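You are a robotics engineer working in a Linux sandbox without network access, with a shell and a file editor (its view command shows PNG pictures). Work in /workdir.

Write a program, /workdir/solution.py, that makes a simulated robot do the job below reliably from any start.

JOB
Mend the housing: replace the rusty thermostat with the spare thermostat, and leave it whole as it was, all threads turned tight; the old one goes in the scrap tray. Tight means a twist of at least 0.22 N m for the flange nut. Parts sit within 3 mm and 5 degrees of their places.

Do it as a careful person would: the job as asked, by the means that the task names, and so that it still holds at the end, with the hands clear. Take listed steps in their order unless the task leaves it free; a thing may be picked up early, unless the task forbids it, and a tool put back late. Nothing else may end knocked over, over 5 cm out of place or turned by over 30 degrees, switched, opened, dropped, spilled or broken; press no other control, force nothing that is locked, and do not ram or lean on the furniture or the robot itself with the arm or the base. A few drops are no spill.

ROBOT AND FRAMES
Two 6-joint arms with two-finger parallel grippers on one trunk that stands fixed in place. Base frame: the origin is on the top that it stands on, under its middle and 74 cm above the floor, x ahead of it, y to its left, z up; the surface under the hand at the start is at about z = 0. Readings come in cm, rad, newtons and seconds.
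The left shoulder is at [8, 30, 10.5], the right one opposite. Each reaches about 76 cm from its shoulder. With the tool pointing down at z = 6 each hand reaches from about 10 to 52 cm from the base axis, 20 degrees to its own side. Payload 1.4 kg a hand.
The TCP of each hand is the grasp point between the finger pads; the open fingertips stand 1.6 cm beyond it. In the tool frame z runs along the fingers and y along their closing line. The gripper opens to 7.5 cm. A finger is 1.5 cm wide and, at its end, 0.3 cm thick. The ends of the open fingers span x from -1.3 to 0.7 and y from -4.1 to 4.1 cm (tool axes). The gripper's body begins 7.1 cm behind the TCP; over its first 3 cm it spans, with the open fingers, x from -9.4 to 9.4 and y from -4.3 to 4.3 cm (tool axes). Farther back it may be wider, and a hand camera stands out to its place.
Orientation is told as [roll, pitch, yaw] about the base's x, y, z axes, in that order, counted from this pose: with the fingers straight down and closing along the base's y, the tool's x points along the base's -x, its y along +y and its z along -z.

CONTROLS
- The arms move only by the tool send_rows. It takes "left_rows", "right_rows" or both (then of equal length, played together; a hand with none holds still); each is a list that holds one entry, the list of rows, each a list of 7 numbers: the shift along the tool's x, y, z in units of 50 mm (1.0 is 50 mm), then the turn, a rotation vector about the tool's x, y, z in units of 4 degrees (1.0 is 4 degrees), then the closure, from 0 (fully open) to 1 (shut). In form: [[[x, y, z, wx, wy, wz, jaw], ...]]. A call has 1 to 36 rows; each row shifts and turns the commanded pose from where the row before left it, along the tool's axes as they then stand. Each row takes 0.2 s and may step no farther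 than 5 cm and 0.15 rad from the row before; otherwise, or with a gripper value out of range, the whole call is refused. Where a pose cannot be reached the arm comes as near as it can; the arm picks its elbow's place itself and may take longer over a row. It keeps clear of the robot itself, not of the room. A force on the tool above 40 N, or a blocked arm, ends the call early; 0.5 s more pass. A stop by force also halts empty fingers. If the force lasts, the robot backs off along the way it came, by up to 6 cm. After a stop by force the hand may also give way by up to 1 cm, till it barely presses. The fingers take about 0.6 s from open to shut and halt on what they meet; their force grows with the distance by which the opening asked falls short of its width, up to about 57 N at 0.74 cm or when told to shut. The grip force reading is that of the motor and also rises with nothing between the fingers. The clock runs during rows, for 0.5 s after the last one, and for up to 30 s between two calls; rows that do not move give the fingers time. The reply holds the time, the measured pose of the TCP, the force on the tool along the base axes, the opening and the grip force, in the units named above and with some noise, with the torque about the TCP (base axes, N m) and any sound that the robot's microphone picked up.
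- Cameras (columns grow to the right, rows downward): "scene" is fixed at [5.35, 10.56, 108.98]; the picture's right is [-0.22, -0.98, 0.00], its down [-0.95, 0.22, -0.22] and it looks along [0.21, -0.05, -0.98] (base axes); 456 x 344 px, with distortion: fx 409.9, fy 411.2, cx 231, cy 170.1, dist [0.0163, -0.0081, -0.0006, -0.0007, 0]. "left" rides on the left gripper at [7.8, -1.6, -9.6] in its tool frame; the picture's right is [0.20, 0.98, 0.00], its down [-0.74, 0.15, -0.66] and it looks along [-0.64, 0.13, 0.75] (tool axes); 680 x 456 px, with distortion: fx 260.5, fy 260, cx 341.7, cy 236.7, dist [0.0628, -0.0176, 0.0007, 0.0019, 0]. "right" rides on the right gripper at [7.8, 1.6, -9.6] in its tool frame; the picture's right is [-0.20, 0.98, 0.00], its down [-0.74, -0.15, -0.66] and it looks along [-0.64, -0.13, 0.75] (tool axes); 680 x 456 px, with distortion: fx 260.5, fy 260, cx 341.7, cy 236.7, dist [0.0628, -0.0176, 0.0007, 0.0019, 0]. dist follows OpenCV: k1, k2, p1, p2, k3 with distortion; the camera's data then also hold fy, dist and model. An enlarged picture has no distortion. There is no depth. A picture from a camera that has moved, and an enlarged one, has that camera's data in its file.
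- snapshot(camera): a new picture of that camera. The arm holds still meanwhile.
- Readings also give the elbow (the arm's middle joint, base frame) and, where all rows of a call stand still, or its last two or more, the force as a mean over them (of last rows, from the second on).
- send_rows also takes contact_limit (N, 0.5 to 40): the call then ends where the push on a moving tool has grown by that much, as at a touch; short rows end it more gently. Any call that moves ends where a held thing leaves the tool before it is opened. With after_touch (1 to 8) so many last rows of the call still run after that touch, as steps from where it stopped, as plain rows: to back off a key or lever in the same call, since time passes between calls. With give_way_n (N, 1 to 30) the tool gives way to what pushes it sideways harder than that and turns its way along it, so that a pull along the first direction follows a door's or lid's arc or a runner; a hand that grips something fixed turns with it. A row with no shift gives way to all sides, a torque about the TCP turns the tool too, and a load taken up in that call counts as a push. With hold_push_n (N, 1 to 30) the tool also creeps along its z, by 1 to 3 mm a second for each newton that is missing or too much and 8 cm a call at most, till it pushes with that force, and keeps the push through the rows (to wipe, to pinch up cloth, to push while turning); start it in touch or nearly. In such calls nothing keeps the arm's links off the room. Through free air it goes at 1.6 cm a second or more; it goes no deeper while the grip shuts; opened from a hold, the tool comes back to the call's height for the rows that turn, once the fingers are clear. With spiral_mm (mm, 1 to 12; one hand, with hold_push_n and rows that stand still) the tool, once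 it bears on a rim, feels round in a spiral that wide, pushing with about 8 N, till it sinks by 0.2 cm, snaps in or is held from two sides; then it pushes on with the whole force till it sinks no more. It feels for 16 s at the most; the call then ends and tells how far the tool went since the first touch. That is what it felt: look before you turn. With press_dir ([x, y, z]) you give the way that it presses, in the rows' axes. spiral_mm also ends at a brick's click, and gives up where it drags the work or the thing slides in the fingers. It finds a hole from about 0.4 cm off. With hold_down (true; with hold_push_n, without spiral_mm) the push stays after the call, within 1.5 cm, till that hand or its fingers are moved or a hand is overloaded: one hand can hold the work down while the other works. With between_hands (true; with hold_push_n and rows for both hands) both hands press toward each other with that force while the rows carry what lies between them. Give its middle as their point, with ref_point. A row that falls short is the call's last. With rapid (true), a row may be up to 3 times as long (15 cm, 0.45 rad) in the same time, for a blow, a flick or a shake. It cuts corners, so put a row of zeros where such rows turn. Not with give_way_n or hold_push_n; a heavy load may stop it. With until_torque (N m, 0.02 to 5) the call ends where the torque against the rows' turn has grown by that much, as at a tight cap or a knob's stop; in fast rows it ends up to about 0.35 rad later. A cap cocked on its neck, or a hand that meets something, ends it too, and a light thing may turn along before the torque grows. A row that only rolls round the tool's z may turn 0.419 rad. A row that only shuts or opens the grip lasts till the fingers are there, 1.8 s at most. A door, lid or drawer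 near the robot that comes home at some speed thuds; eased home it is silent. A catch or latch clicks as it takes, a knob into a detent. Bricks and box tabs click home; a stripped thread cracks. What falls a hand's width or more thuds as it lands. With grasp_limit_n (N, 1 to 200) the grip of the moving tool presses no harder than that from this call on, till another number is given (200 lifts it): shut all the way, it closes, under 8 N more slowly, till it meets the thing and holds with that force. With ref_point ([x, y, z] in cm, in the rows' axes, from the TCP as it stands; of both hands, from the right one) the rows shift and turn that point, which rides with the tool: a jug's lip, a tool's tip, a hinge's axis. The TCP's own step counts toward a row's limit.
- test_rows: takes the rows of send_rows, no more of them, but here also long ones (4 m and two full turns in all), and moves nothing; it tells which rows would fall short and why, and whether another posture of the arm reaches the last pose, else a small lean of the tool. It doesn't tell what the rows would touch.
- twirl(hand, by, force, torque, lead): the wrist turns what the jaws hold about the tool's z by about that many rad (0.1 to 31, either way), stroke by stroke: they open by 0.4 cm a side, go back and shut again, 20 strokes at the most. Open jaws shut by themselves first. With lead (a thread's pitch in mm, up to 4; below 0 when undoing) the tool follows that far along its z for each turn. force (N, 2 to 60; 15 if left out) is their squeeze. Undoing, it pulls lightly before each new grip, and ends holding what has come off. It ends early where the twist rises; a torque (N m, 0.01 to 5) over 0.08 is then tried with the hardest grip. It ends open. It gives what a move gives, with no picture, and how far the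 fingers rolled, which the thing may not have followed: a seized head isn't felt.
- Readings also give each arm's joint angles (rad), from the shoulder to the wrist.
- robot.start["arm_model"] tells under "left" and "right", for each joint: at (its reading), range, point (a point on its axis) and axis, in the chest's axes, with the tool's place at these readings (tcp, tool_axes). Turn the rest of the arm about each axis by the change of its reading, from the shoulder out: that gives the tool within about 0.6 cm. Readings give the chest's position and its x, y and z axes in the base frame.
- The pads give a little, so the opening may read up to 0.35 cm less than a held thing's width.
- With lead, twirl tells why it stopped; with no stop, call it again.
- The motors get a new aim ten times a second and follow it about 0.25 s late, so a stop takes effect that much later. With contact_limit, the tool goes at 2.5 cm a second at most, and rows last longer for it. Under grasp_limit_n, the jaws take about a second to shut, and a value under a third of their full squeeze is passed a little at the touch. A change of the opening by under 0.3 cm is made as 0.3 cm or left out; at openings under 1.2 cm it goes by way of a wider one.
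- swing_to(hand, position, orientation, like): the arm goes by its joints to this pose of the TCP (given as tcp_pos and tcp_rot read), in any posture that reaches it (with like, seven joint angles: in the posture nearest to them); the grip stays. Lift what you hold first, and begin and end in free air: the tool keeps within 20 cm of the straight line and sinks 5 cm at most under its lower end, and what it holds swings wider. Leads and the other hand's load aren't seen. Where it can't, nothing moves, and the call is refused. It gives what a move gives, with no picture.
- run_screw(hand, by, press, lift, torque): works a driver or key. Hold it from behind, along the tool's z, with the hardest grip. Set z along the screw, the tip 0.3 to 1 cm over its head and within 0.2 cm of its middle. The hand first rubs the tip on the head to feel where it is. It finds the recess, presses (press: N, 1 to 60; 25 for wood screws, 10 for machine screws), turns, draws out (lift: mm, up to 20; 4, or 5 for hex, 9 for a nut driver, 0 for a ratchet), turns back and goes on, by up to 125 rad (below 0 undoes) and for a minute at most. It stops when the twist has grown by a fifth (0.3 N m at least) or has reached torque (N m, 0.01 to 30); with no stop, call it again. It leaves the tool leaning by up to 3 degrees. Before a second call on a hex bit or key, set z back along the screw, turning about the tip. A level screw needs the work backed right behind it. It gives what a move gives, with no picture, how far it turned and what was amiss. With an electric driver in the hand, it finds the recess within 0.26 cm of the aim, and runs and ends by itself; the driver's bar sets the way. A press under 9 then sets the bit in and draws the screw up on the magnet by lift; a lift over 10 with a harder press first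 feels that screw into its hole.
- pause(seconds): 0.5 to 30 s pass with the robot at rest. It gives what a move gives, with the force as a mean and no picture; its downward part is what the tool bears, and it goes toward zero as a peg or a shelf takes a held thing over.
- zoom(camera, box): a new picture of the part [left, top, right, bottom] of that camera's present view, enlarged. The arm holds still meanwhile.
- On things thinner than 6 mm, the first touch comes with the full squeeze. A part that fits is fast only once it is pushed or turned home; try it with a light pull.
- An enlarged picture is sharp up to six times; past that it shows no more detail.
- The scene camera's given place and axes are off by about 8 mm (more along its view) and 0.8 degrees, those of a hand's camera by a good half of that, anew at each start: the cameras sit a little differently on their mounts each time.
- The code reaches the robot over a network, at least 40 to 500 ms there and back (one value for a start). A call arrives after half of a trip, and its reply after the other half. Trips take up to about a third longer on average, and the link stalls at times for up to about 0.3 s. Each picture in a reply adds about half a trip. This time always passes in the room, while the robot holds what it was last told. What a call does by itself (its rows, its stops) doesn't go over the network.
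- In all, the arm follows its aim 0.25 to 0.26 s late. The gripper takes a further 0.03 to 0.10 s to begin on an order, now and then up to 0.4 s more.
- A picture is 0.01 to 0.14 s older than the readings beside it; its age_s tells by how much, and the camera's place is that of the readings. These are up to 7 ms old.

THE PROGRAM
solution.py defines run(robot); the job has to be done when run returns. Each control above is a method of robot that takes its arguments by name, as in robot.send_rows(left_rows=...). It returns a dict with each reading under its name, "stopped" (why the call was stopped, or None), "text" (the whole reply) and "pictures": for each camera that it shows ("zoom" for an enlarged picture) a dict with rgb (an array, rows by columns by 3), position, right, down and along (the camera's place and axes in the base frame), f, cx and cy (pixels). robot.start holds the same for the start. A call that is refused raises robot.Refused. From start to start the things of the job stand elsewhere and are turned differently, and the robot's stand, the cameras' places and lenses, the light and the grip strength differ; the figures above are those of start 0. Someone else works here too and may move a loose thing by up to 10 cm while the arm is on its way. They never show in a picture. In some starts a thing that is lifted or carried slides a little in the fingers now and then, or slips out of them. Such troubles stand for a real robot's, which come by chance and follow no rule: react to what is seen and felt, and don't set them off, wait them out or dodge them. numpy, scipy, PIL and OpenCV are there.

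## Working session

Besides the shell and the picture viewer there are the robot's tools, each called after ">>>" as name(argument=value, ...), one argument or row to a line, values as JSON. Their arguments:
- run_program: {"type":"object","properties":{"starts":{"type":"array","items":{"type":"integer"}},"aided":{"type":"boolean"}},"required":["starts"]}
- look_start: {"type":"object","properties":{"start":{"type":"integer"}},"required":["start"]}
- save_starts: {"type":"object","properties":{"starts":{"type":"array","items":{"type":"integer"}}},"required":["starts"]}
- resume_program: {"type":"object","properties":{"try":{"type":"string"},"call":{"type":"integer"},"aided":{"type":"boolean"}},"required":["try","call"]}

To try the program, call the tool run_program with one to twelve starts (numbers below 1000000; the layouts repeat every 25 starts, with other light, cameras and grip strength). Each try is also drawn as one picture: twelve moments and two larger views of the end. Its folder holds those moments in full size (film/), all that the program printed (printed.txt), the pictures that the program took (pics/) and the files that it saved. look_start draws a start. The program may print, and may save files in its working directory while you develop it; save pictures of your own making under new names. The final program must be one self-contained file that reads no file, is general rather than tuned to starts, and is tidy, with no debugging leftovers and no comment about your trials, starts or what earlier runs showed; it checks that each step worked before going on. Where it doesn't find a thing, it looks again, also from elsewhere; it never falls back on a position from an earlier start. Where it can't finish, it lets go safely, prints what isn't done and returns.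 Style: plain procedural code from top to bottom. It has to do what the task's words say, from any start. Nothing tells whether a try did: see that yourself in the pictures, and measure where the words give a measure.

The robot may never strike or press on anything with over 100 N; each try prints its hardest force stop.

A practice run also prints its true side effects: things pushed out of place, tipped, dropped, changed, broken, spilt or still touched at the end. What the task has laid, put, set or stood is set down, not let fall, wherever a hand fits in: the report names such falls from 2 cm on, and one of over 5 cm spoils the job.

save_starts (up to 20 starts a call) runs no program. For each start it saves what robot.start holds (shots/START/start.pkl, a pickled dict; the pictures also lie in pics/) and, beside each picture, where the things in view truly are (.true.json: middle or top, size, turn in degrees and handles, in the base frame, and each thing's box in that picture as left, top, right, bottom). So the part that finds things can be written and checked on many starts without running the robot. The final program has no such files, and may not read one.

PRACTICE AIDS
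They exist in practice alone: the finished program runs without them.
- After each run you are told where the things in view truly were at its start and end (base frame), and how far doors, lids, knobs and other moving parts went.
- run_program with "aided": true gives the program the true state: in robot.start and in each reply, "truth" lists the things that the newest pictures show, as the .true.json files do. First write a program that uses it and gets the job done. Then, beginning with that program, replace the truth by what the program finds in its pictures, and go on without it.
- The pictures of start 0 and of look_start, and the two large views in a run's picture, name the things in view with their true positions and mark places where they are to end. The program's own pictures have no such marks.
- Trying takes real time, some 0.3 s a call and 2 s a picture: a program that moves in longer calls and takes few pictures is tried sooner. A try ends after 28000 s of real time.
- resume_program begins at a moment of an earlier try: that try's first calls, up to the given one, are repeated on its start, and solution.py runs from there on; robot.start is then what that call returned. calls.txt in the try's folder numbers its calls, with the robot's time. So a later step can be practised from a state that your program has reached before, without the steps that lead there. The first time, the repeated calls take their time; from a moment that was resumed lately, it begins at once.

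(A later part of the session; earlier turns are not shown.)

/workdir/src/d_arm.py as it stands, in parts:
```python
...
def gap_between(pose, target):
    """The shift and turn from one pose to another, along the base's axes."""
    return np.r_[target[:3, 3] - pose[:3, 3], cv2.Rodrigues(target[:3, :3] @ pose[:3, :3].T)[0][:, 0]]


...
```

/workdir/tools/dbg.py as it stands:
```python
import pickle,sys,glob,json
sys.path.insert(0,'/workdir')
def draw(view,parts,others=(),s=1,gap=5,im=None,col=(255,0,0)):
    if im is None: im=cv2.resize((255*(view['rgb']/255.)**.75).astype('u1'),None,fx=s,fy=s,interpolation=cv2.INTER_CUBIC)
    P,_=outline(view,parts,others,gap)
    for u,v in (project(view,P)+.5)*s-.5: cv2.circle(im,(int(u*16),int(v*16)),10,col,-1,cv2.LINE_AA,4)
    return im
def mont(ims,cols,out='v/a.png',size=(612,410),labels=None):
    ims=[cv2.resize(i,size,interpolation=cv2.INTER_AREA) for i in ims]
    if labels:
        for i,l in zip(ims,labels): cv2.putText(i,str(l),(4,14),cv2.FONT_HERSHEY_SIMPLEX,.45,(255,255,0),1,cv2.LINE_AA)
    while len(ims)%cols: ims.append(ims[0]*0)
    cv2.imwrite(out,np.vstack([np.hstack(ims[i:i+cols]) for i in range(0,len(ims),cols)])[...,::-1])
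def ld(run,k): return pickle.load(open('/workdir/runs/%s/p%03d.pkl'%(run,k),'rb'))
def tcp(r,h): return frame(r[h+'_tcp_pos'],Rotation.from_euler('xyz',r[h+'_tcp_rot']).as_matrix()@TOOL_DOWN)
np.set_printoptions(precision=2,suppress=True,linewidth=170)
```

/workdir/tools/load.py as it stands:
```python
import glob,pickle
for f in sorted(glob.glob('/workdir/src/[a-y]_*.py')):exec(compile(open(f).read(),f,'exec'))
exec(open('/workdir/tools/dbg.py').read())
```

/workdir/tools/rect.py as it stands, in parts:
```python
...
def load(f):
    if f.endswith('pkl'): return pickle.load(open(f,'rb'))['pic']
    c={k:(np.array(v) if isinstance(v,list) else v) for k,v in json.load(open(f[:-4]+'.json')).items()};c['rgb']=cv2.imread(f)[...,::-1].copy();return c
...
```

>>> run_program(
  starts=[0,22,19,24],
  aided=true,
)

```text
start 0: the program ran to its end; ended at 848 s after 592 calls; force stops 1, the hardest at 40 N; side effects: none; picture: runs/015_start0/film.png
truly, at the start (base frame, cm): spare thermostat middle [15.3, -3.8, 2.5], turned 83.0 degrees; green gasket middle [34.0, -11.0, 6.8], turned -90.0 degrees; outlet elbow middle [35.1, -11.0, 10.9], turned -90.0 degrees; flange nut middle [34.0, -6.7, 8.2], turned -90.0 degrees; flange nut middle [34.0, -15.3, 8.2], turned -90.0 degrees; scrap top [26.8, 20.5, 0.4], turned -83.0 degrees; gasket rest middle [26.0, -31.0, 0.6], turned -90.0 degrees; scrap tray middle [26.8, 20.5, 1.1], turned -83.0 degrees; bench spanner middle [41.5, 13.3, 1.4], turned -112.0 degrees; spanner rest middle [41.5, 13.3, 0.6], turned -112.0 degrees; leaflet middle [62.8, -19.5, 13.3], turned -100.0 degrees; thermostat holder middle [29.0, 7.0, 1.7], turned -90.0 degrees
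truly, at the end (base frame, cm): spare thermostat middle [15.3, -3.8, 2.5], turned 83.0 degrees; green gasket middle [33.9, -11.1, 6.7], turned -90.0 degrees; outlet elbow middle [16.8, -22.2, 4.0], turned -90.0 degrees; flange nut middle [22.2, -10.0, 0.4], turned -30.0 degrees; flange nut middle [32.1, -24.0, 0.4], turned -68.0 degrees; rusty thermostat middle [34.0, -11.0, 6.0], turned -90.0 degrees; scrap top [26.8, 20.5, 0.4], turned -83.0 degrees; thermostat holder middle [29.0, 7.0, 1.7], turned -90.0 degrees; scrap tray middle [26.8, 20.5, 1.1], turned -83.0 degrees; leaflet middle [62.8, -19.5, 13.3], turned -100.0 degrees; gasket rest middle [26.0, -31.0, 0.6], turned -90.0 degrees; bench spanner middle [41.5, 13.3, 1.4], turned -112.0 degrees; spanner rest middle [41.5, 13.3, 0.6], turned -112.0 degrees
t True f40 m0.72 [ 0.11  0.04 -0.03] [ 0.1 -0.2  0. ]
  meas nut + True f41 m0.85 [-0.07  0.06  0.  ] [-0.4  0.2  0.3]
view [-0.07  4.36  8.57] yaw 119.8 tilt 0.5 [ 0.31  4.52 10.41] yaw 59.9 tilt 0.0 F [-3.6 -3.2 -2.7] T [0.08 0.   0.03] w 2.0 fit 41 pic 45
turn 36 [-0.34  4.78 10.47] yaw 119.6 tilt 0.9 F [5.7 6.1 2.4] T [-0.17  0.14 -0.09] w 1.2 fit 41 pic 45
lift [-0.44  4.74 10.51] yaw 119.8 tilt 1.5 F [-0.9 -3.4 -6.3] T [ 0.01 -0.08 -0.01] w 1.2 fit 41 pic 45
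turn 37 [-0.18  4.58 10.52] yaw 119.6 tilt 0.7 F [4.4 5.5 2.9] T [-0.08 -0.01 -0.04] w 1.2 fit 41 pic 45
lift [-0.2   4.64 11.34] yaw 119.7 tilt 0.7 F [-1.3 -0.9 -1.5] T [ 0.02 -0.02  0.  ] w 1.2 fit 41 pic 45
  meas nut + True f42 m0.77 [ 0.1   0.22 -0.  ] [ 0.3 -0.2  0. ]
holds True [0.21 0.   1.87]
CALL nut + {'fit': 42, 'pic': 46, 'call': 533, 't': 774.4}
park nut + [ 22. -10.   0.] 119.75515745323717
  loc right True f43 m0.72 [ 0.04 -0.39 -0.05] [-0.1 -0.3  0.2]
  meas nut + True f44 m0.77 [ 0.01 -0.03  0.03] [-0.2 -0.1 -0.3]
press -0.004956450305175775
  loc right True f45 m0.75 [ 0.2  -0.   -0.08] [-0.1 -0.3 -0.1]
  meas nut + True f46 m0.88 [ 0.22 -0.04 -0.05] [-0.1 -0.2  0.2]
down True [22.17 -9.9  -0.  ] 120.04329591357715
CALL {'fit': 46, 'pic': 50, 'call': 546, 't': 794.8}
  loc right True f47 m0.75 [-0.24  0.21  0.06] [0.  0.1 0.3]
  meas elbow True f48 m0.85 [-0.01 -0.01  0.03] [-0.2  0.2  0.1]
  loc right True f49 m0.78 [-0.   -0.03  0.01] [ 0.  -0.2 -0. ]
  meas elbow True f50 m0.89 [ 0.   -0.    0.01] [-0.1 -0.2 -0.1]
  meas elbow True f51 m0.89 [-0.01  0.    0.01] [-0.   0.2  0. ]
pick right True [[-1.   -0.   -0.   -0.04]
 [-0.    1.    0.   -0.01]
 [ 0.    0.   -1.    2.79]
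 [ 0.    0.    0.    1.  ]]
 [-0.15  0.16 12.2 ] yaw 0.2 tilt 0.0 F [ 2.6  0.5 -1.7] T [ 0.04 -0.02  0.06] w 5.35 fit 51 pic 55
  loc right True f52 m0.82 [0.06 0.07 0.08] [0.4 0.  0.1]
  meas elbow True f53 m0.86 [ 0.03  0.   -0.01] [-0.  -0.1  0. ]
press 0.011110452446078778
  loc right True f54 m0.81 [0.03 0.04 0.  ] [0.2 0.  0. ]
  meas elbow True f55 m0.73 [-0.05  0.07  0.04] [ 0.7  0.1 -0.1]
down True [ 15.72 -22.24   0.08] -0.09187063233429149
CALL {'fit': 55, 'pic': 59, 'call': 577, 't': 829.7}
  loc right True f56 m0.73 [ 0.11 -0.07 -0.06] [-0.1 -0.2 -0.3]
  loc right True f57 m0.74 [ 0.07 -0.14  0.06] [-0.1  0.3  0. ]
  loc right True f58 m0.75 [-0.02  0.19 -0.07] [ 0.  -0.4  0. ]
  loc right True f59 m0.81 [-0.   -0.07 -0.01] [-0.   0.2 -0. ]
CALL {'fit': 59, 'pic': 67, 'call': 592, 't': 847.2}

start 22: the program ran to its end; ended at 605 s after 318 calls; force stops 0; side effects: none; picture: runs/015_start22/film.png
truly, at the start (base frame, cm): spare thermostat middle [22.3, -1.8, 2.5], turned -13.0 degrees; green gasket middle [34.0, -1.0, 6.8], turned -90.0 degrees; outlet elbow middle [35.1, -1.0, 10.9], turned -90.0 degrees; flange nut middle [34.0, 3.3, 8.2], turned -90.0 degrees; flange nut middle [34.0, -5.3, 8.2], turned -90.0 degrees; scrap top [31.1, 31.8, 0.4], turned -97.0 degrees; scrap tray middle [31.1, 31.8, 1.1], turned -97.0 degrees; bench spanner middle [43.6, 21.0, 1.4], turned -89.0 degrees; spanner rest middle [43.6, 21.0, 0.6], turned -89.0 degrees; thermostat holder middle [29.0, 17.0, 1.7], turned -90.0 degrees; gasket rest middle [26.0, -21.0, 0.6], turned -90.0 degrees; leaflet middle [59.7, 5.6, 13.3], turned -96.0 degrees
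truly, at the end (base frame, cm): spare thermostat middle [22.3, -1.8, 2.5], turned -13.0 degrees; green gasket middle [34.0, -0.9, 6.8], turned -90.0 degrees; outlet elbow middle [17.1, 11.6, 4.0], turned -90.0 degrees; flange nut middle [36.1, 15.9, 0.4], turned -10.0 degrees; flange nut middle [34.2, -15.9, 0.4], turned -48.0 degrees; rusty thermostat middle [34.0, -1.0, 6.0], turned -90.0 degrees; scrap top [31.1, 31.8, 0.4], turned -97.0 degrees; scrap tray middle [31.1, 31.8, 1.1], turned -97.0 degrees; leaflet middle [59.7, 5.6, 13.3], turned -96.0 degrees; thermostat holder middle [29.0, 17.0, 1.7], turned -90.0 degrees; bench spanner middle [43.6, 21.0, 1.4], turned -89.0 degrees; spanner rest middle [43.6, 21.0, 0.6], turned -89.0 degrees; gasket rest middle [26.0, -21.0, 0.6], turned -90.0 degrees
.08] w 1.2 fit 39 pic 43
turn 34 [ 0.06  4.42 10.48] yaw 79.6 tilt 0.3 F [ 3.8 -0.9  2.3] T [ 0.09  0.07 -0.08] w 1.2 fit 39 pic 43
turn 35 [ 0.12  4.47 10.45] yaw 79.7 tilt 0.3 F [ 4.9 -2.   3.3] T [ 0.02  0.04 -0.09] w 1.2 fit 39 pic 43
  loc left True f40 m0.70 [-0.05 -0.07 -0.01] [ 0.1  0.1 -0.2]
  meas nut + True f41 m0.82 [ 0.02  0.07 -0.02] [-0.2  0.7  0.3]
view [0.02 4.37 8.55] yaw 80.0 tilt 0.8 [ 0.2   4.38 10.46] yaw 20.1 tilt 0.9 F [-5.1  3.4 -1.6] T [ 0.03 -0.04  0.05] w 1.99 fit 41 pic 45
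turn 36 [ 0.11  4.41 10.48] yaw 79.7 tilt 0.0 F [ 3.5 -2.1  2.7] T [-0.01  0.02 -0.1 ] w 1.2 fit 41 pic 45
turn 37 [ 0.08  4.46 10.46] yaw 79.9 tilt 0.2 F [-3.4  3.8 -0.5] T [-0.02 -0.01 -0.08] w 1.2 fit 41 pic 45
lift [ 0.19  4.37 11.58] yaw 80.0 tilt 0.4 F [ 4.2 -3.1  1.6] T [0.   0.05 0.02] w 1.2 fit 41 pic 45
  meas nut + True f42 m0.84 [ 0.14 -0.19 -0.1 ] [-1.   0.3  0.2]
holds True [ 0.18 -0.01  1.93]
CALL nut + {'fit': 42, 'pic': 46, 'call': 258, 't': 528.0}
park nut + [36. 16.  0.] 80.14509117310597
  meas nut + True f43 m0.83 [ 0.04 -0.21  0.03] [ 0.1 -0.  -0. ]
press -0.18226410608704735
  meas nut + True f44 m0.91 [ 0.06 -0.14  0.07] [0.1 0.3 0.2]
down True [36.09 15.88 -0.08] 80.3537941214212
CALL {'fit': 44, 'pic': 48, 'call': 271, 't': 547.6}
  loc right True f45 m0.69 [ 0.04  0.09 -0.03] [-0.1  0.2 -0.1]
  meas elbow True f46 m0.75 [-0.03 -0.01  0.03] [-0.1  0.4 -0. ]
  loc right True f47 m0.78 [ 0.03  0.02 -0.07] [-0.1 -0.   0.1]
  meas elbow True f48 m0.80 [-0.02 -0.01  0.01] [0. 0. 0.]
  meas elbow True f49 m0.79 [-0.01  0.02 -0.03] [-0.1  0.1  0. ]
pick right True [[-1.   -0.   -0.    0.05]
 [-0.    1.    0.   -0.01]
 [ 0.    0.   -1.    2.78]
 [ 0.    0.    0.    1.  ]]
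 [ 0.01  0.03 11.99] yaw 0.0 tilt 0.4 F [-2.4 -1.7 -3.1] T [ 0.04  0.01 -0.01] w 5.34 fit 49 pic 53
  loc right False f50 m0.00 [0.03 0.03 0.03] [0.1 0.  0.1]
  meas elbow True f51 m0.80 [0.01 0.03 0.03] [-0.  -0.2 -0. ]
press 0.5365158045083778
  loc right True f52 m0.66 [-0.26 -0.2  -0.17] [ 0.   0.5 -0.2]
  meas elbow True f53 m0.74 [-0.07 -0.2  -0.11] [ 0.6  0.5 -1.1]
down True [15.73 11.77  0.51] -0.7544270090259858
CALL {'fit': 53, 'pic': 57, 'call': 302, 't': 584.5}
  loc right True f54 m0.71 [-0.11 -0.17 -0.08] [-0.1  0.1  0.2]
  loc right True f55 m0.74 [ 0.19 -0.05 -0.07] [0.5 0.2 0. ]
  loc right True f56 m0.71 [-0.22  0.02  0.05] [-0.  -0.2  0.3]
  loc right True f57 m0.79 [ 0.08 -0.12  0.  ] [ 0.3  0.  -0.2]
CALL {'fit': 57, 'pic': 65, 'call': 318, 't': 604.2}

start 19: the program crashed; ended at 1031 s after 687 calls; force stops 0; side effects: th outlet is still touched; picture: runs/015_start19/film.png
truly, at the start (base frame, cm): spare thermostat middle [19.3, 4.7, 2.5], turned 87.0 degrees; green gasket middle [34.0, -6.0, 6.8], turned -90.0 degrees; outlet elbow middle [35.1, -6.0, 10.9], turned -90.0 degrees; flange nut middle [34.0, -1.7, 8.2], turned -90.0 degrees; flange nut middle [34.0, -10.3, 8.2], turned -90.0 degrees; scrap top [31.0, 25.0, 0.4], turned -96.0 degrees; scrap tray middle [31.0, 25.0, 1.1], turned -96.0 degrees; bench spanner middle [43.1, 19.5, 1.4], turned -101.0 degrees; spanner rest middle [43.1, 19.5, 0.6], turned -101.0 degrees; gasket rest middle [26.0, -26.0, 0.6], turned -90.0 degrees; thermostat holder middle [29.0, 12.0, 1.7], turned -90.0 degrees; leaflet middle [62.8, -14.5, 13.3], turned -75.0 degrees
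truly, at the end (base frame, cm): green gasket middle [34.0, -6.1, 6.7], turned -90.0 degrees; outlet elbow middle [35.1, -6.1, 10.9], turned -90.0 degrees; flange nut middle [27.0, -2.9, 0.7], turned 106.0 degrees; flange nut middle [33.9, -19.9, 0.4], turned -60.0 degrees; scrap top [31.0, 25.0, 0.4], turned -96.0 degrees; scrap tray middle [31.0, 25.0, 1.1], turned -96.0 degrees; thermostat holder middle [29.0, 12.0, 1.7], turned -90.0 degrees; gasket rest middle [26.0, -26.0, 0.6], turned -90.0 degrees; bench spanner middle [43.1, 19.5, 1.4], turned -101.0 degrees; spanner rest middle [43.1, 19.5, 0.6], turned -101.0 degrees; leaflet middle [62.8, -14.5, 13.3], turned -75.0 degrees
  8.63] yaw 147.8 tilt 0.0 [-1.47  3.45 10.24] yaw 88.5 tilt 1.4 F [4.7 6.6 3.2] T [-0.06  0.15  0.19] w 1.98 fit 45 pic 49
turn 48 [-1.4   3.11 10.11] yaw 147.5 tilt 1.7 F [0.8 5.9 1.9] T [-0.01  0.08 -0.08] w 0.0 fit 45 pic 49
lift [-1.63  2.95 10.43] yaw 147.8 tilt 0.8 F [-1.1  1.3 -2.3] T [ 0.12 -0.06 -0.01] w 0.0 fit 45 pic 49
turn 49 [-1.43  3.08 10.16] yaw 147.7 tilt 1.8 F [-0.7  4.3  0.9] T [-0.04  0.08 -0.04] w 0.0 fit 45 pic 49
lift [-1.74  3.04 10.47] yaw 148.6 tilt 1.0 F [-0.4  1.3 -1.9] T [ 0.09 -0.04  0.01] w 0.0 fit 45 pic 49
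turn 50 [-1.48  3.08 10.12] yaw 147.4 tilt 1.8 F [-2.1 -0.3 -0.5] T [ 0.09  0.01 -0.06] w 0.0 fit 45 pic 49
lift [-1.75  3.01 10.47] yaw 148.1 tilt 0.9 F [-0.4  2.8 -2.1] T [ 0.11 -0.03  0.05] w 0.0 fit 45 pic 49
turn 51 [-1.26  3.18 10.22] yaw 147.5 tilt 1.4 F [2.  8.4 2.8] T [-0.11  0.03 -0.05] w 0.0 fit 45 pic 49
lift [-1.64  3.12 10.32] yaw 148.1 tilt 1.0 F [-0.2  2.5 -4.7] T [ 0.15 -0.1   0.02] w 0.0 fit 45 pic 49
turn 52 [-1.37  3.12 10.22] yaw 147.5 tilt 1.6 F [0.5 6.1 3. ] T [-0.12  0.   -0.07] w 0.0 fit 45 pic 49
lift [-1.76  2.96 10.72] yaw 148.3 tilt 1.2 F [-2.8 -0.7 -3.7] T [ 0.11 -0.06  0.  ] w 0.0 fit 45 pic 49
holds False [ 0.55 -1.77  1.54]
CALL nut + {'fit': 45, 'pic': 49, 'call': 648, 't': 981.5}
park nut + [36.  8.  0.] 148.22964497369617
down False [35.05  6.53  0.48] 148.15192166890793
CALL {'fit': 45, 'pic': 49, 'call': 663, 't': 1005.2}
  loc right True f46 m0.71 [0.17 0.09 0.02] [ 0.  -0.6 -0.3]
  meas elbow True f47 m0.76 [-0.02 -0.01  0.02] [-0.1  0.1  0.4]
pick right False [[ 1.   -0.01  0.   -0.02]
 [ 0.01  1.    0.   -0.01]
 [-0.   -0.    1.    6.92]
 [ 0.    0.    0.    1.  ]]
 [-1.34 -0.65  9.7 ] yaw 0.2 tilt 0.7 F [3.9 6.5 3.2] T [-0.04  0.05  0.12] w 6.41 fit 47 pic 51
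Traceback (most recent call last):
  File "solution.py", line 1126, in run
    print('down',set_down(h,'elbow',goal),pose_of('elbow')[:3,3],yaw_of(pose_of('elbow')))
                 ~~~~~~~~^^^^^^^^^^^^^^^^
  File "solution.py", line 933, in set_down
    travel(hand, carried_to(name, raised(goal, 1.)))
    ~~~~~~^^^^^^^^^^^^^^^^^^^^^^^^^^^^^^^^^^^^^^^^^^
  File "solution.py", line 721, in travel
    raise Trouble(f"the {hand['name']} hand has no clear way")
<run_path>.Trouble: the right hand has no clear way

start 24: the program crashed; ended at 704 s after 460 calls; force stops 0; side effects: none; picture: runs/015_start24/film.png
truly, at the start (base frame, cm): spare thermostat middle [20.8, -12.2, 2.5], turned 144.0 degrees; green gasket middle [34.0, -21.0, 6.8], turned -90.0 degrees; outlet elbow middle [35.1, -21.0, 10.9], turned -90.0 degrees; flange nut middle [34.0, -16.7, 8.2], turned -90.0 degrees; flange nut middle [34.0, -25.3, 8.2], turned -90.0 degrees; scrap top [25.3, 16.2, 0.4], turned -85.0 degrees; scrap tray middle [25.3, 16.2, 1.1], turned -85.0 degrees; spanner rest middle [40.4, 6.1, 0.6], turned -96.0 degrees; bench spanner middle [40.4, 6.1, 1.4], turned -96.0 degrees; leaflet middle [62.9, -14.8, 13.3], turned -100.0 degrees; thermostat holder middle [29.0, -3.0, 1.7], turned -90.0 degrees
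truly, at the end (base frame, cm): spare thermostat middle [20.8, -12.2, 2.5], turned 144.0 degrees; green gasket middle [34.0, -21.0, 6.8], turned -90.0 degrees; outlet elbow middle [35.1, -21.0, 10.9], turned -90.0 degrees; flange nut middle [36.4, -5.7, 0.4], turned -30.0 degrees; flange nut middle [32.8, -36.2, 0.4], turned -81.0 degrees; scrap top [25.3, 16.2, 0.4], turned -85.0 degrees; thermostat holder middle [29.0, -3.0, 1.7], turned -90.0 degrees; gasket rest middle [26.0, -41.0, 0.6], turned -90.0 degrees; scrap tray middle [25.3, 16.2, 1.1], turned -85.0 degrees; bench spanner middle [40.4, 6.1, 1.4], turned -96.0 degrees; leaflet middle [62.9, -14.8, 13.3], turned -100.0 degrees; spanner rest middle [40.4, 6.1, 0.6], turned -96.0 degrees
3.   2.3] T [-0.08 -0.12 -0.07] w 1.19 fit 39 pic 43
turn 33 [-0.04  4.82 10.42] yaw 119.6 tilt 1.4 F [-2.2  2.8  2.9] T [-0.02 -0.16 -0.12] w 1.19 fit 39 pic 43
turn 34 [-0.07  4.91 10.34] yaw 119.7 tilt 1.2 F [3.7 2.4 3.5] T [ 0.    0.05 -0.07] w 1.19 fit 39 pic 43
turn 35 [-0.05  4.82 10.43] yaw 119.6 tilt 1.1 F [1.6 3.  2.5] T [ 0.   -0.23 -0.13] w 1.19 fit 39 pic 43
lift [-0.11  4.93 10.44] yaw 119.8 tilt 2.1 F [-3.7 -2.5 -5.6] T [ 0.03 -0.15  0.02] w 1.19 fit 39 pic 43
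  loc right True f40 m0.77 [-0.11 -0.07  0.03] [ 0.   0.1 -0.1]
  meas nut + True f41 m0.80 [-0.02 -0.01 -0.01] [-0.3  0.3  0.5]
view [-0.02  4.29  8.6 ] yaw 120.1 tilt 0.4 [ 0.53  4.74 10.49] yaw 59.8 tilt 0.7 F [-0.5 -0.7  1.5] T [-0.05  0.03  0.07] w 1.99 fit 41 pic 45
turn 36 [-0.04  4.79 10.44] yaw 119.6 tilt 1.5 F [-4.  -1.5  0.7] T [ 0.04 -0.07 -0.1 ] w 1.19 fit 41 pic 45
lift [ 0.55  5.28 11.35] yaw 119.9 tilt 1.6 F [-1.1  0.4  0. ] T [ 0.03 -0.02 -0.01] w 1.19 fit 41 pic 45
  meas nut + True f42 m0.81 [ 0.14 -0.12  0.03] [0.2 0.6 0.2]
holds True [ 0.7 -0.   1.8]
CALL nut + {'fit': 42, 'pic': 46, 'call': 413, 't': 649.4}
park nut + [36. -6.  0.] 120.00959493500648
  meas nut + True f43 m0.77 [-0.11 -0.1  -0.  ] [ 0.5  0.2 -0.2]
press 0.09816337844117329
  meas nut + True f44 m0.84 [-0.06 -0.03 -0.  ] [-0.3  0.4 -0.1]
down True [36.39 -5.62  0.18] 120.07433042792181
CALL {'fit': 44, 'pic': 48, 'call': 436, 't': 679.7}
  loc right True f45 m0.70 [ 0.   -0.03 -0.07] [-0.1 -0.1 -0.1]
  meas elbow True f46 m0.76 [-0.06 -0.01  0.03] [0.1 0.3 0. ]
pick right False [[ 1.   -0.    0.01 -0.06]
 [ 0.    1.   -0.   -0.01]
 [-0.01  0.    1.    6.93]
 [ 0.    0.    0.    1.  ]]
 [0.63 0.16 9.62] yaw -0.1 tilt 0.2 F [-4.6 -1.  -1.8] T [ 0.03 -0.06  0.09] w 6.4 fit 46 pic 50
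Traceback (most recent call last):
  File "solution.py", line 1126, in run
    print('down',set_down(h,'elbow',goal),pose_of('elbow')[:3,3],yaw_of(pose_of('elbow')))
                 ~~~~~~~~^^^^^^^^^^^^^^^^
  File "solution.py", line 933, in set_down
    travel(hand, carried_to(name, raised(goal, 1.)))
    ~~~~~~^^^^^^^^^^^^^^^^^^^^^^^^^^^^^^^^^^^^^^^^^^
  File "solution.py", line 721, in travel
    raise Trouble(f"the {hand['name']} hand has no clear way")
<run_path>.Trouble: the right hand has no clear way
```

```bash
cd /workdir && grep -h STOP runs/015*/printed.txt; cat > t11.py <<'E'
exec(open('tools/load.py').read())
for s in (0,22,24,19):
  print(s)
  for f in sorted(glob.glob('runs/015_start%d/p*.pkl'%s))[8::3]:
    d=pickle.load(open(f,'rb'));h=d['hands'][d['hand']];g=gap_between(h['read'],h['aim'])
    print(f[-7:-4],d['hand'][0],g[:3],np.degrees(g[3:]).round(1),'sag',np.degrees(h['sag']).round(1))
E
python3 t11.py
```

```text
STOP {'fit': 37, 'pic': 41, 'call': 488, 't': 687.8} stopped in row 1 (right hand): the force on the tool passed its limit at 40 N (the readings are from after the stop); the commanded pose is now the measured one []
0
009 r [0.18 0.14 0.04] [-0.2 -0.3 -0.2] sag [0. 0. 0. 0. 0. 0.]
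012 r [ 0.1  -0.03  0.15] [ 0.1 -0.4  0.3] sag [-0.2 -0.2  0.1  0.  -0.2 -0.3]
015 r [ 0.19 -0.03 -0.  ] [-0.2 -0.1 -1.2] sag [ 0.2 -0.1  0.  -0.   0.1  1.4]
018 r [ 0.48  0.25 -0.15] [-0.5 -0.  -0.7] sag [ 0.1  1.  -0.9 -0.   0.1  1.4]
021 r [ 0.49  0.28 -0.08] [-0.   0.2 -1. ] sag [ 0.4  0.8 -0.9 -0.   0.1  1.4]
024 r [ 0.85  0.57 -0.01] [-0.4  0.4 -1.2] sag [ 0.7  1.4 -1.4  0.3  0.4  1.4]
027 r [1.02 0.75 0.13] [ 0.2 -0.8 -1.1] sag [ 0.9  1.4 -1.4  0.2  0.   1.4]
030 r [ 0.86  0.08 -0.39] [-1.5  0.6 -1.8] sag [-0.7  1.4 -1.4  1.1  0.6  0.6]
033 r [ 0.59  0.22 -0.19] [-1.3  1.  -1.8] sag [-0.5  1.4 -1.4  1.4  0.7  0.8]
036 r [ 0.5   0.23 -0.15] [-1.5  1.5 -1.6] sag [-0.4  1.4 -1.4  1.4  0.5  1.1]
039 r [ 0.46  0.2  -0.17] [-1.7  1.7 -1.8] sag [-0.6  1.4 -1.4  1.4  0.5  1. ]
042 r [-0.02  0.13 -0.11] [-0.1 -0.1 -0.1] sag [ 0.   0.2  0.  -0.2  0.   0.1]
045 r [ 0.01  0.15 -0.09] [-0.1 -0.  -0.2] sag [ 0.1  0.6 -0.8  0.1 -0.   0.1]
048 r [-0.04  0.05 -0.3 ] [-0.1 -0.1  0.2] sag [ 0.   0.5 -0.6  0.   0.   0.1]
051 r [ 0.26 -0.03  0.06] [ 0.  -0.7 -0.2] sag [ 0.2 -0.3  0.3 -0.4  0.1  0.2]
054 r [ 0.34 -0.01 -0.14] [-0.3 -0.4 -0.4] sag [ 0.1 -0.1  0.1 -0.5  0.3  0.4]
057 r [ 0.15  0.25 -0.18] [ 0.2 -0.3 -0.2] sag [ 0.1  0.4 -0.  -0.5  0.1  0.4]
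060 r [0.09 0.15 0.28] [ 0.4 -0.5  0.2] sag [ 0.2  0.1 -0.1 -0.3  0.1  0.3]
063 r [-0.02  0.24 -0.05] [ 0.1 -0.2  0.5] sag [ 0.2  0.1 -0.1 -0.3  0.1  0.3]
066 r [ 0.31 -0.23 -0.19] [-0.4 -0.1  0.2] sag [-0.1  0.2 -0.2 -0.2  0.2 -0.1]
22
009 r [ 0.16  0.14 -0.22] [-0.1  0.2 -0.1] sag [0. 0. 0. 0. 0. 0.]
012 r [ 0.11 -0.    0.01] [-0.  -0.3  0.2] sag [-0.3 -0.3  0.  -0.1  0.2 -0. ]
015 r [ 0.04 -0.01  0.15] [-0.2 -0.1  0.1] sag [-0.2 -0.3  0.1 -0.1  0.1  0.1]
018 r [-0.15 -0.02  0.34] [-0.3 -0.   0.2] sag [-0.1 -0.4 -0.1  0.2  0.   0.3]
021 r [-0.13  0.02  0.4 ] [-0.4 -0.   0.1] sag [-0.1 -0.3 -0.3  0.4  0.2  0.3]
024 r [-0.13 -0.05  0.21] [-0.3  0.   0. ] sag [ 0.1 -0.4 -0.5  0.7  0.2  0.3]
027 r [-0.18 -0.11  0.04] [-0.2  0.4 -0.1] sag [ 0.  -0.4 -0.4  0.6  0.2  0.3]
030 l [-0.2  -0.24 -0.13] [ 0.2  0.6 -0.6] sag [ 0.2  0.3 -0.5  0.1  0.1  0.2]
033 l [ 0.07 -0.08 -0.12] [ 0.3  0.1 -0.5] sag [-0.2  0.3 -0.6  0.3 -0.1  0.1]
036 l [-0.16 -0.07 -0.13] [ 0.3  0.4 -0.5] sag [ 0.1  0.2 -0.1 -0.  -0.2 -0.1]
039 l [-0.05 -0.14 -0.17] [ 0.2  0.3 -0.4] sag [ 0.2  0.2  0.  -0.1 -0.2 -0.1]
042 l [ 0.01 -0.22 -0.12] [ 0.1  0.1 -0.3] sag [ 0.2  0.6 -0.7  0.1 -0.   0.2]
045 l [ 0.1  -0.38 -0.14] [ 0.3 -0.  -0.4] sag [ 0.3  0.8 -1.2  0.3 -0.   0.3]
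048 l [ 0.11 -0.18  0.25] [-0.3 -0.6 -0.2] sag [ 0.6  0.8 -0.5 -0.1 -0.   0.5]
051 r [-0.16 -0.05  0.5 ] [ 0.2 -0.2  0.1] sag [ 0.1 -0.6  0.1  0.3 -0.   0.2]
054 r [-0.33  0.12  0.35] [ 0.1  0.1 -0. ] sag [ 0.2 -0.4 -0.3  0.6 -0.   0.2]
057 r [-0.23 -0.04  0.48] [-0.  -0.1 -0.1] sag [ 0.3  0.3  0.  -0.6  0.   0.4]
060 r [-0.27 -0.07  0.45] [ 0.1 -0.3  0.1] sag [ 0.3 -0.5  0.   0.2  0.1  0.3]
063 r [-0.08 -0.21  0.54] [ 0.1 -0.2 -0.5] sag [ 0.3 -0.5  0.   0.2  0.1  0.3]
24
009 r [-0.09  0.16 -0.38] [-0.1  0.2 -0.1] sag [0. 0. 0. 0. 0. 0.]
012 r [-0.    0.03  0.08] [-0.1 -0.5  0.6] sag [ 0.  -0.1  0.2 -0.2  0.   0.1]
015 r [-0.29  0.18  0.08] [-0.1  0.2  0.3] sag [-0.  -0.6  0.5  0.  -0.   0.2]
018 r [-0.48  0.33 -0.01] [0.3 0.1 0.4] sag [ 0.2 -1.   0.8  0.3 -0.1  0.6]
021 r [-0.64  0.35  0.1 ] [0.4 0.1 0.2] sag [ 0.4 -1.4  1.3  0.2 -0.2  1. ]
024 r [-0.77  0.42  0.16] [ 0.1 -0.7 -0.1] sag [ 0.3 -1.4  1.4 -0.2 -0.4  0.5]
027 r [-0.89  0.51  0.07] [ 0.2 -0.1 -0.4] sag [-0.  -1.4  1.4 -0.4 -0.3  0.4]
030 r [-0.87  0.22  0.05] [-0.1  0.2 -0.5] sag [ 1.3 -1.3  1.4 -0.3 -0.1  1.1]
033 r [-0.77  0.27  0.1 ] [-0.1  0.  -0.7] sag [ 1.2 -1.4  1.4 -0.3 -0.1  1.2]
036 r [-0.92  0.37  0.04] [-0.1 -0.  -0.4] sag [ 1.4 -1.4  1.4 -0.2 -0.1  1.4]
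039 r [-0.97  0.19  0.18] [-0.1 -0.3 -0.7] sag [ 1.3 -1.4  1.4 -0.3 -0.1  1.4]
042 r [-1.16  0.12  0.22] [-0.1 -0.1 -0.6] sag [ 1.4 -1.4  1.4 -0.2  0.1  1.3]
045 r [-1.04  0.17  0.14] [ 0.2 -0.2 -0.3] sag [ 1.4 -1.4  1.4 -0.9  0.   1.4]
048 r [-1.02  0.22  0.61] [ 0.1 -0.9 -0.1] sag [ 1.4 -1.4  1.4 -0.8  0.4  1.4]
19
009 r [ 0.1   0.23 -0.08] [-0.1 -0.1 -0.2] sag [0. 0. 0. 0. 0. 0.]
012 r [-0.23  0.22  0.06] [-0.1  0.6  0.8] sag [ 0.  -0.2 -0.1  0.1 -0.   0.2]
015 r [-0.1   0.13  0.03] [-0.1  0.1  0.3] sag [-0.1 -0.1 -0.1  0.1  0.2  0.1]
018 r [ 0.05  0.15 -0.  ] [0.1 0.2 0.4] sag [-0.   0.4 -0.5  0.2  0.2  0.1]
021 r [ 0.09  0.15 -0.04] [-0.3  0.3  0.7] sag [-0.1  0.4 -0.6  0.1  0.2  0.1]
024 r [ 0.36  0.14 -0.03] [-0.3  0.2  0.2] sag [-0.1  0.9 -1.2  0.2  0.1 -0.1]
027 r [0.41 0.25 0.05] [ 0.1 -0.2  0.2] sag [ 0.1  0.9 -1.   0.2 -0.   0.1]
030 r [ 1.04  1.   -1.1 ] [ 1.1  0.5 -0.2] sag [-0.2  1.4 -1.4 -1.4 -1.  -0.5]
033 r [ 0.56  0.1  -0.22] [-0.7  0.5 -0.2] sag [-0.3  1.4 -1.4  0.7 -0.3 -0.5]
036 r [ 0.46 -0.11 -0.21] [-1.8  1.4 -0.4] sag [-0.1  1.4 -1.4  1.4  0.1 -0.2]
039 r [ 0.44 -0.2  -0.24] [-2.4  1.8 -0.5] sag [-0.3  1.4 -1.4  1.4 -0.4 -0.2]
042 r [ 0.6  -0.02 -0.23] [-2.5  2.2 -0.4] sag [-0.4  1.4 -1.4  1.4 -0.2 -0.4]
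045 r [ 0.45 -0.14 -0.28] [-3.2  3.  -0.5] sag [-0.3  1.4 -1.4  1.4 -0.4 -0.3]
048 r [ 2.57 -0.2  -0.04] [-2.2 -1.4 -0.9] sag [-1.4  1.4 -1.4  1.4  1.4 -1.4]
051 r [ 1.66  0.31 -0.06] [-1.3  0.1  0.5] sag [-0.4  1.4 -1.4  1.4  0.7 -0.7]
```

```bash
cd /workdir && ls && wc -l src/*.py tools/*.py x4.py && cat src/a_geo.py src/b_models.py
```

```text
__pycache__
mk.sh
pics
runs
shots
solution.py
src
start0
t1.py
t10.py
t11.py
t2.py
t3.py
t4.py
t4b.py
t5.py
t6.py
t7.py
t8.py
t9.py
tools
v
x1.py
x2.py
x3.py
x4.py
  121 src/a_geo.py
   77 src/b_models.py
  191 src/c_fit.py
  333 src/d_arm.py
   86 src/e_see.py
  133 src/f_carry.py
   93 src/g_nut.py
   65 tools/ba.py
   16 tools/dbg.py
   52 tools/dev.py
   32 tools/fake.py
   83 tools/geo.py
   17 tools/grid.py
   30 tools/kin.py
    3 tools/load.py
   25 tools/model1.py
   14 tools/model2.py
   12 tools/mont.py
   16 tools/rect.py
   55 tools/xlib.py
   45 x4.py
 1499 total
"""Replace the thermostat of a bolted housing with two arms and their hand cameras.

Lengths are in cm. Poses are 4 x 4 matrices. Things are found by fitting the edges of
simple solid models to pictures; the housing serves as the landmark from which the
true pose of each hand is measured.
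"""
import cv2
import numpy as np
from scipy.spatial import ConvexHull
from scipy.spatial.transform import Rotation

inv = np.linalg.inv
norm = np.linalg.norm
EYE = np.eye(4)
UP = np.array([0., 0., 1.])
TOOL_DOWN = np.diag([-1., 1., -1.])


# ---------------------------------------------------------------- poses

def frame(place=(0, 0, 0), axes=None, yaw=0.):
    pose = np.eye(4)
    pose[:3, :3] = Rotation.from_euler('z', yaw, degrees=True).as_matrix() if axes is None else axes
    pose[:3, 3] = place
    return pose


def twist(x):
    return frame(x[:3], Rotation.from_rotvec(x[3:]).as_matrix())


def untwist(pose):
    return np.r_[pose[:3, 3], Rotation.from_matrix(pose[:3, :3]).as_rotvec()]


def apply(pose, points):
    return np.asarray(points, float) @ pose[:3, :3].T + pose[:3, 3]


def spread(x, y, z, rx, ry, rz):
    """Standard deviations of a pose, given in cm and degrees."""
    return np.maximum(np.r_[x, y, z, np.radians([rx, ry, rz])], 1e-4)


def wrap(angle, period=360.):
    return (angle + period / 2) % period - period / 2


def heading(vector):
    return float(np.degrees(np.arctan2(vector[1], vector[0])))


def level(angle):
    """The level unit vector with this heading."""
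    return np.array([np.cos(np.radians(angle)), np.sin(np.radians(angle)), 0.])


def yaw_of(pose):
    return heading(pose[:3, 0])


def tilt_of(pose):
    return float(np.degrees(np.arccos(np.clip(pose[2, 2], -1, 1))))


# ---------------------------------------------------------------- solids

def lathe(profile, x=0., y=0., sides=32, phase=0.):
    a = np.radians(phase) + np.arange(sides) * 2 * np.pi / sides
    return np.vstack([np.c_[x + r * np.cos(a), y + r * np.sin(a), np.full(sides, z)] for r, z in profile])


def prism(polygon, z0, z1):
    return np.array([[x, y, z] for z in (z0, z1) for x, y in polygon], float)


def block(x0, x1, y0, y1, z0, z1):
    return prism([(x0, y0), (x1, y0), (x1, y1), (x0, y1)], z0, z1)


def hoop(x, z, lean, radius):
    """A circle round (x, 0, z) whose axis leans from z toward x."""
    axes = Rotation.from_euler('y', lean, degrees=True).as_matrix()
    return apply(frame((x, 0, z), axes), lathe([(radius, 0)], sides=24))


def solid(points, colour, show='all'):
    """A convex solid. show: 'all' edges, its 'outline' only, or 'none' (it only hides others)."""
    hull = ConvexHull(points)
    planes = hull.equations
    edges = np.array([[*np.delete(hull.simplices[i], k), i, j]
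                      for i, others in enumerate(hull.neighbors) for k, j in enumerate(others)
                      if j > i and planes[i, :3] @ planes[j, :3] < 1 - 1e-6])
    faces = planes[edges[:, 2:]]
    middle = (points.max(0) + points.min(0)) / 2
    return dict(points=points, edges=edges[:, :2], faces=faces, colour=colour, show=show,
                sharp=((faces[:, 0, :3] * faces[:, 1, :3]).sum(1) < .88) & (show == 'all'),
                planes=np.unique(planes.round(6), axis=0), middle=middle,
                radius=norm(points - middle, axis=1).max() + .1)


def circle(radius, z, x=0., y=0., sides=32):
    """A round edge that hides nothing, such as the rim of a hole."""
    index = np.arange(sides)
    return dict(points=lathe([(radius, z + .01)], x, y, sides), edges=np.c_[index, np.roll(index, 1)],
                faces=np.tile([0, 0, 1, -z], (sides, 2, 1)), sharp=np.ones(sides, bool), show='all', planes=None)


def entry(body, origin, rays, grow=0.):
    """At which multiple of each ray it enters the solid; infinite where it misses."""
    depth = np.full(len(rays), np.inf)
    to = body['middle'] - origin
    near = np.flatnonzero(to @ to - (rays @ to) ** 2 / (rays * rays).sum(1) < body['radius'] ** 2)
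    if len(near):
        normals = body['planes'][:, :3]
        slope = rays[near] @ normals.T
        slope[np.abs(slope) < 1e-9] = 1e-9
        t = -(normals @ origin + body['planes'][:, 3] - grow) / slope
        first, last = np.where(slope < 0, t, -np.inf).max(1), np.where(slope > 0, t, np.inf).min(1)
        depth[near] = np.where((first < last) & (last > 0), first, np.inf)
    return depth


# ---------------------------------------------------------------- the things of the job

STUD_Y = 4.3            # the two studs, either side of the housing's axis
DECK_Z = 6.6            # top of the housing
STUD_TOP = 8.9
GASKET_THICK = .3
FLANGE_THICK = .9
NUT_SEAT = DECK_Z + GASKET_THICK + FLANGE_THICK
NUT_FLATS = 1.3
CLUTTER_HEIGHT = 3.3    # the holder, the tray and the tools on the bench are no higher
TIP = 1.6               # fingertips beyond the TCP


def flange(thick, colour):
    """The lozenge shape that gasket and elbow share."""
    bodies = [solid(lathe([(3.4, 0), (3.4, thick)]), colour)]
    for side in (1, -1):
        web = [(x * s, y * side) for x, y in ((2.27, 2.43), (1.06, 4.6)) for s in (1, -1)]
        bodies.append(solid(lathe([(1.25, 0), (1.25, thick)], 0, side * STUD_Y, 24), colour))
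        bodies.append(solid(prism(web, 0, thick), colour))
    return bodies


def housing_model():
    bodies = [solid(block(-5.98, 5.98, -7.99, 7.99, 0, .76), 'blue'),
              solid(lathe([(3.4, .7), (3.4, DECK_Z)]), 'dark', 'outline'),
              solid(np.vstack([hoop(x, 3.2, 90, 1.3) for x in (3, 7.5)]), 'dark')]
    for x, y, phase in ((4.8, 6.8, 22), (4.8, -6.8, 56), (-4.8, 6.8, 4), (-4.8, -6.8, 38)):
        bodies.append(solid(lathe([(.73, .8), (.73, 1.28)], x, y, 6, phase), 'steel'))
    for side in (1, -1):
        ear = [(x * s, y * side) for x, y in ((2.27, 2.43), (.85, 5.0), (.01, 5.4)) for s in (1, -1)]
        bodies.append(solid(prism(ear, .7, DECK_Z), 'dark', 'none'))
        bodies.append(solid(lathe([(.39, DECK_Z), (.39, 8.65), (.3, STUD_TOP)], 0, side * STUD_Y, 20), 'steel'))
    return bodies


def elbow_model():
    bodies = flange(FLANGE_THICK, 'steel')
    bodies.append(solid(lathe([(2.7, .8), (2.7, 2.6), (2.5, 3.3), (1.7, 4.0)]), 'steel'))
    path = [(0, 3.8, 0), (0, 4.07, 0), (.11, 4.59, 24), (.43, 5.02, 48), (.89, 5.29, 72.5), (5.09, 6.61, 72.5)]
    for a, b in zip(path, path[1:]):
        bodies.append(solid(np.vstack([hoop(*a, 1.5), hoop(*b, 1.5)]), 'steel', 'outline'))
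    bodies.append(solid(np.vstack([hoop(4.71, 6.49, 72.5, 1.66), hoop(*path[-1], 1.66)]), 'steel'))
    return bodies


def thermostat_model():
    return [solid(lathe([(1.5, 0), (1.5, 3.2)]), 'steel', 'none'),
            solid(lathe([(2.7, 3.2), (2.7, 3.4)]), 'steel'),
            solid(lathe([(1.7, 3.4), (1.5, 3.7)]), 'brass'),
            solid(np.vstack([block(-2.05, 2.05, -.5, .5, 3.4, 3.41), block(-.9, .9, -.5, .5, 4.9, 5)]), 'steel')]


def surface_points(model):
    """Points about half a centimetre apart on the edges of a model."""
    points = np.vstack([np.linspace(a, b, int(norm(b - a) / .5) + 2) for body in model
                        for a, b in body['points'][body['edges']]])
    return points[np.unique((points / .3).round(), axis=0, return_index=True)[1]]


def finger_model(width):
    tip = [(.7, 0, TIP), (.7, .266, TIP), (-.563, .2, TIP), (-.563, 0, TIP)]
    knee = [(.66, 0, -1.155), (.7, .744, -1.155), (-2.655, .5, -1.155), (-2.655, 0, -1.155)]
    root = [(.66, .3, -5.4), (.737, 2.475, -5.4), (-6.99, 2.116, -5.4), (-6.99, .407, -5.4)]
    return [solid((np.array(piece) + [0, width / 2 + .02, 0]) * [1, side, 1], 'dark', 'outline')
            for side in (1, -1) for piece in (tip + knee, knee + root)]


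HOUSING = housing_model()
ELBOW = elbow_model()
THERMOSTAT = thermostat_model()
GASKET = flange(GASKET_THICK, 'green') + [solid(block(-5.4, 5.4, -1.09, 1.09, 0, GASKET_THICK), 'green')]
NUT = [solid(lathe([(.85, 0), (.85, .13)], sides=24), 'brass'),
       solid(lathe([(.752, .1), (.752, .78)], sides=6), 'brass')]
PALM = [solid(block(-9.4, 1.2, -7, 7, -9, TIP - 6.9), 'dark', 'none')]
```

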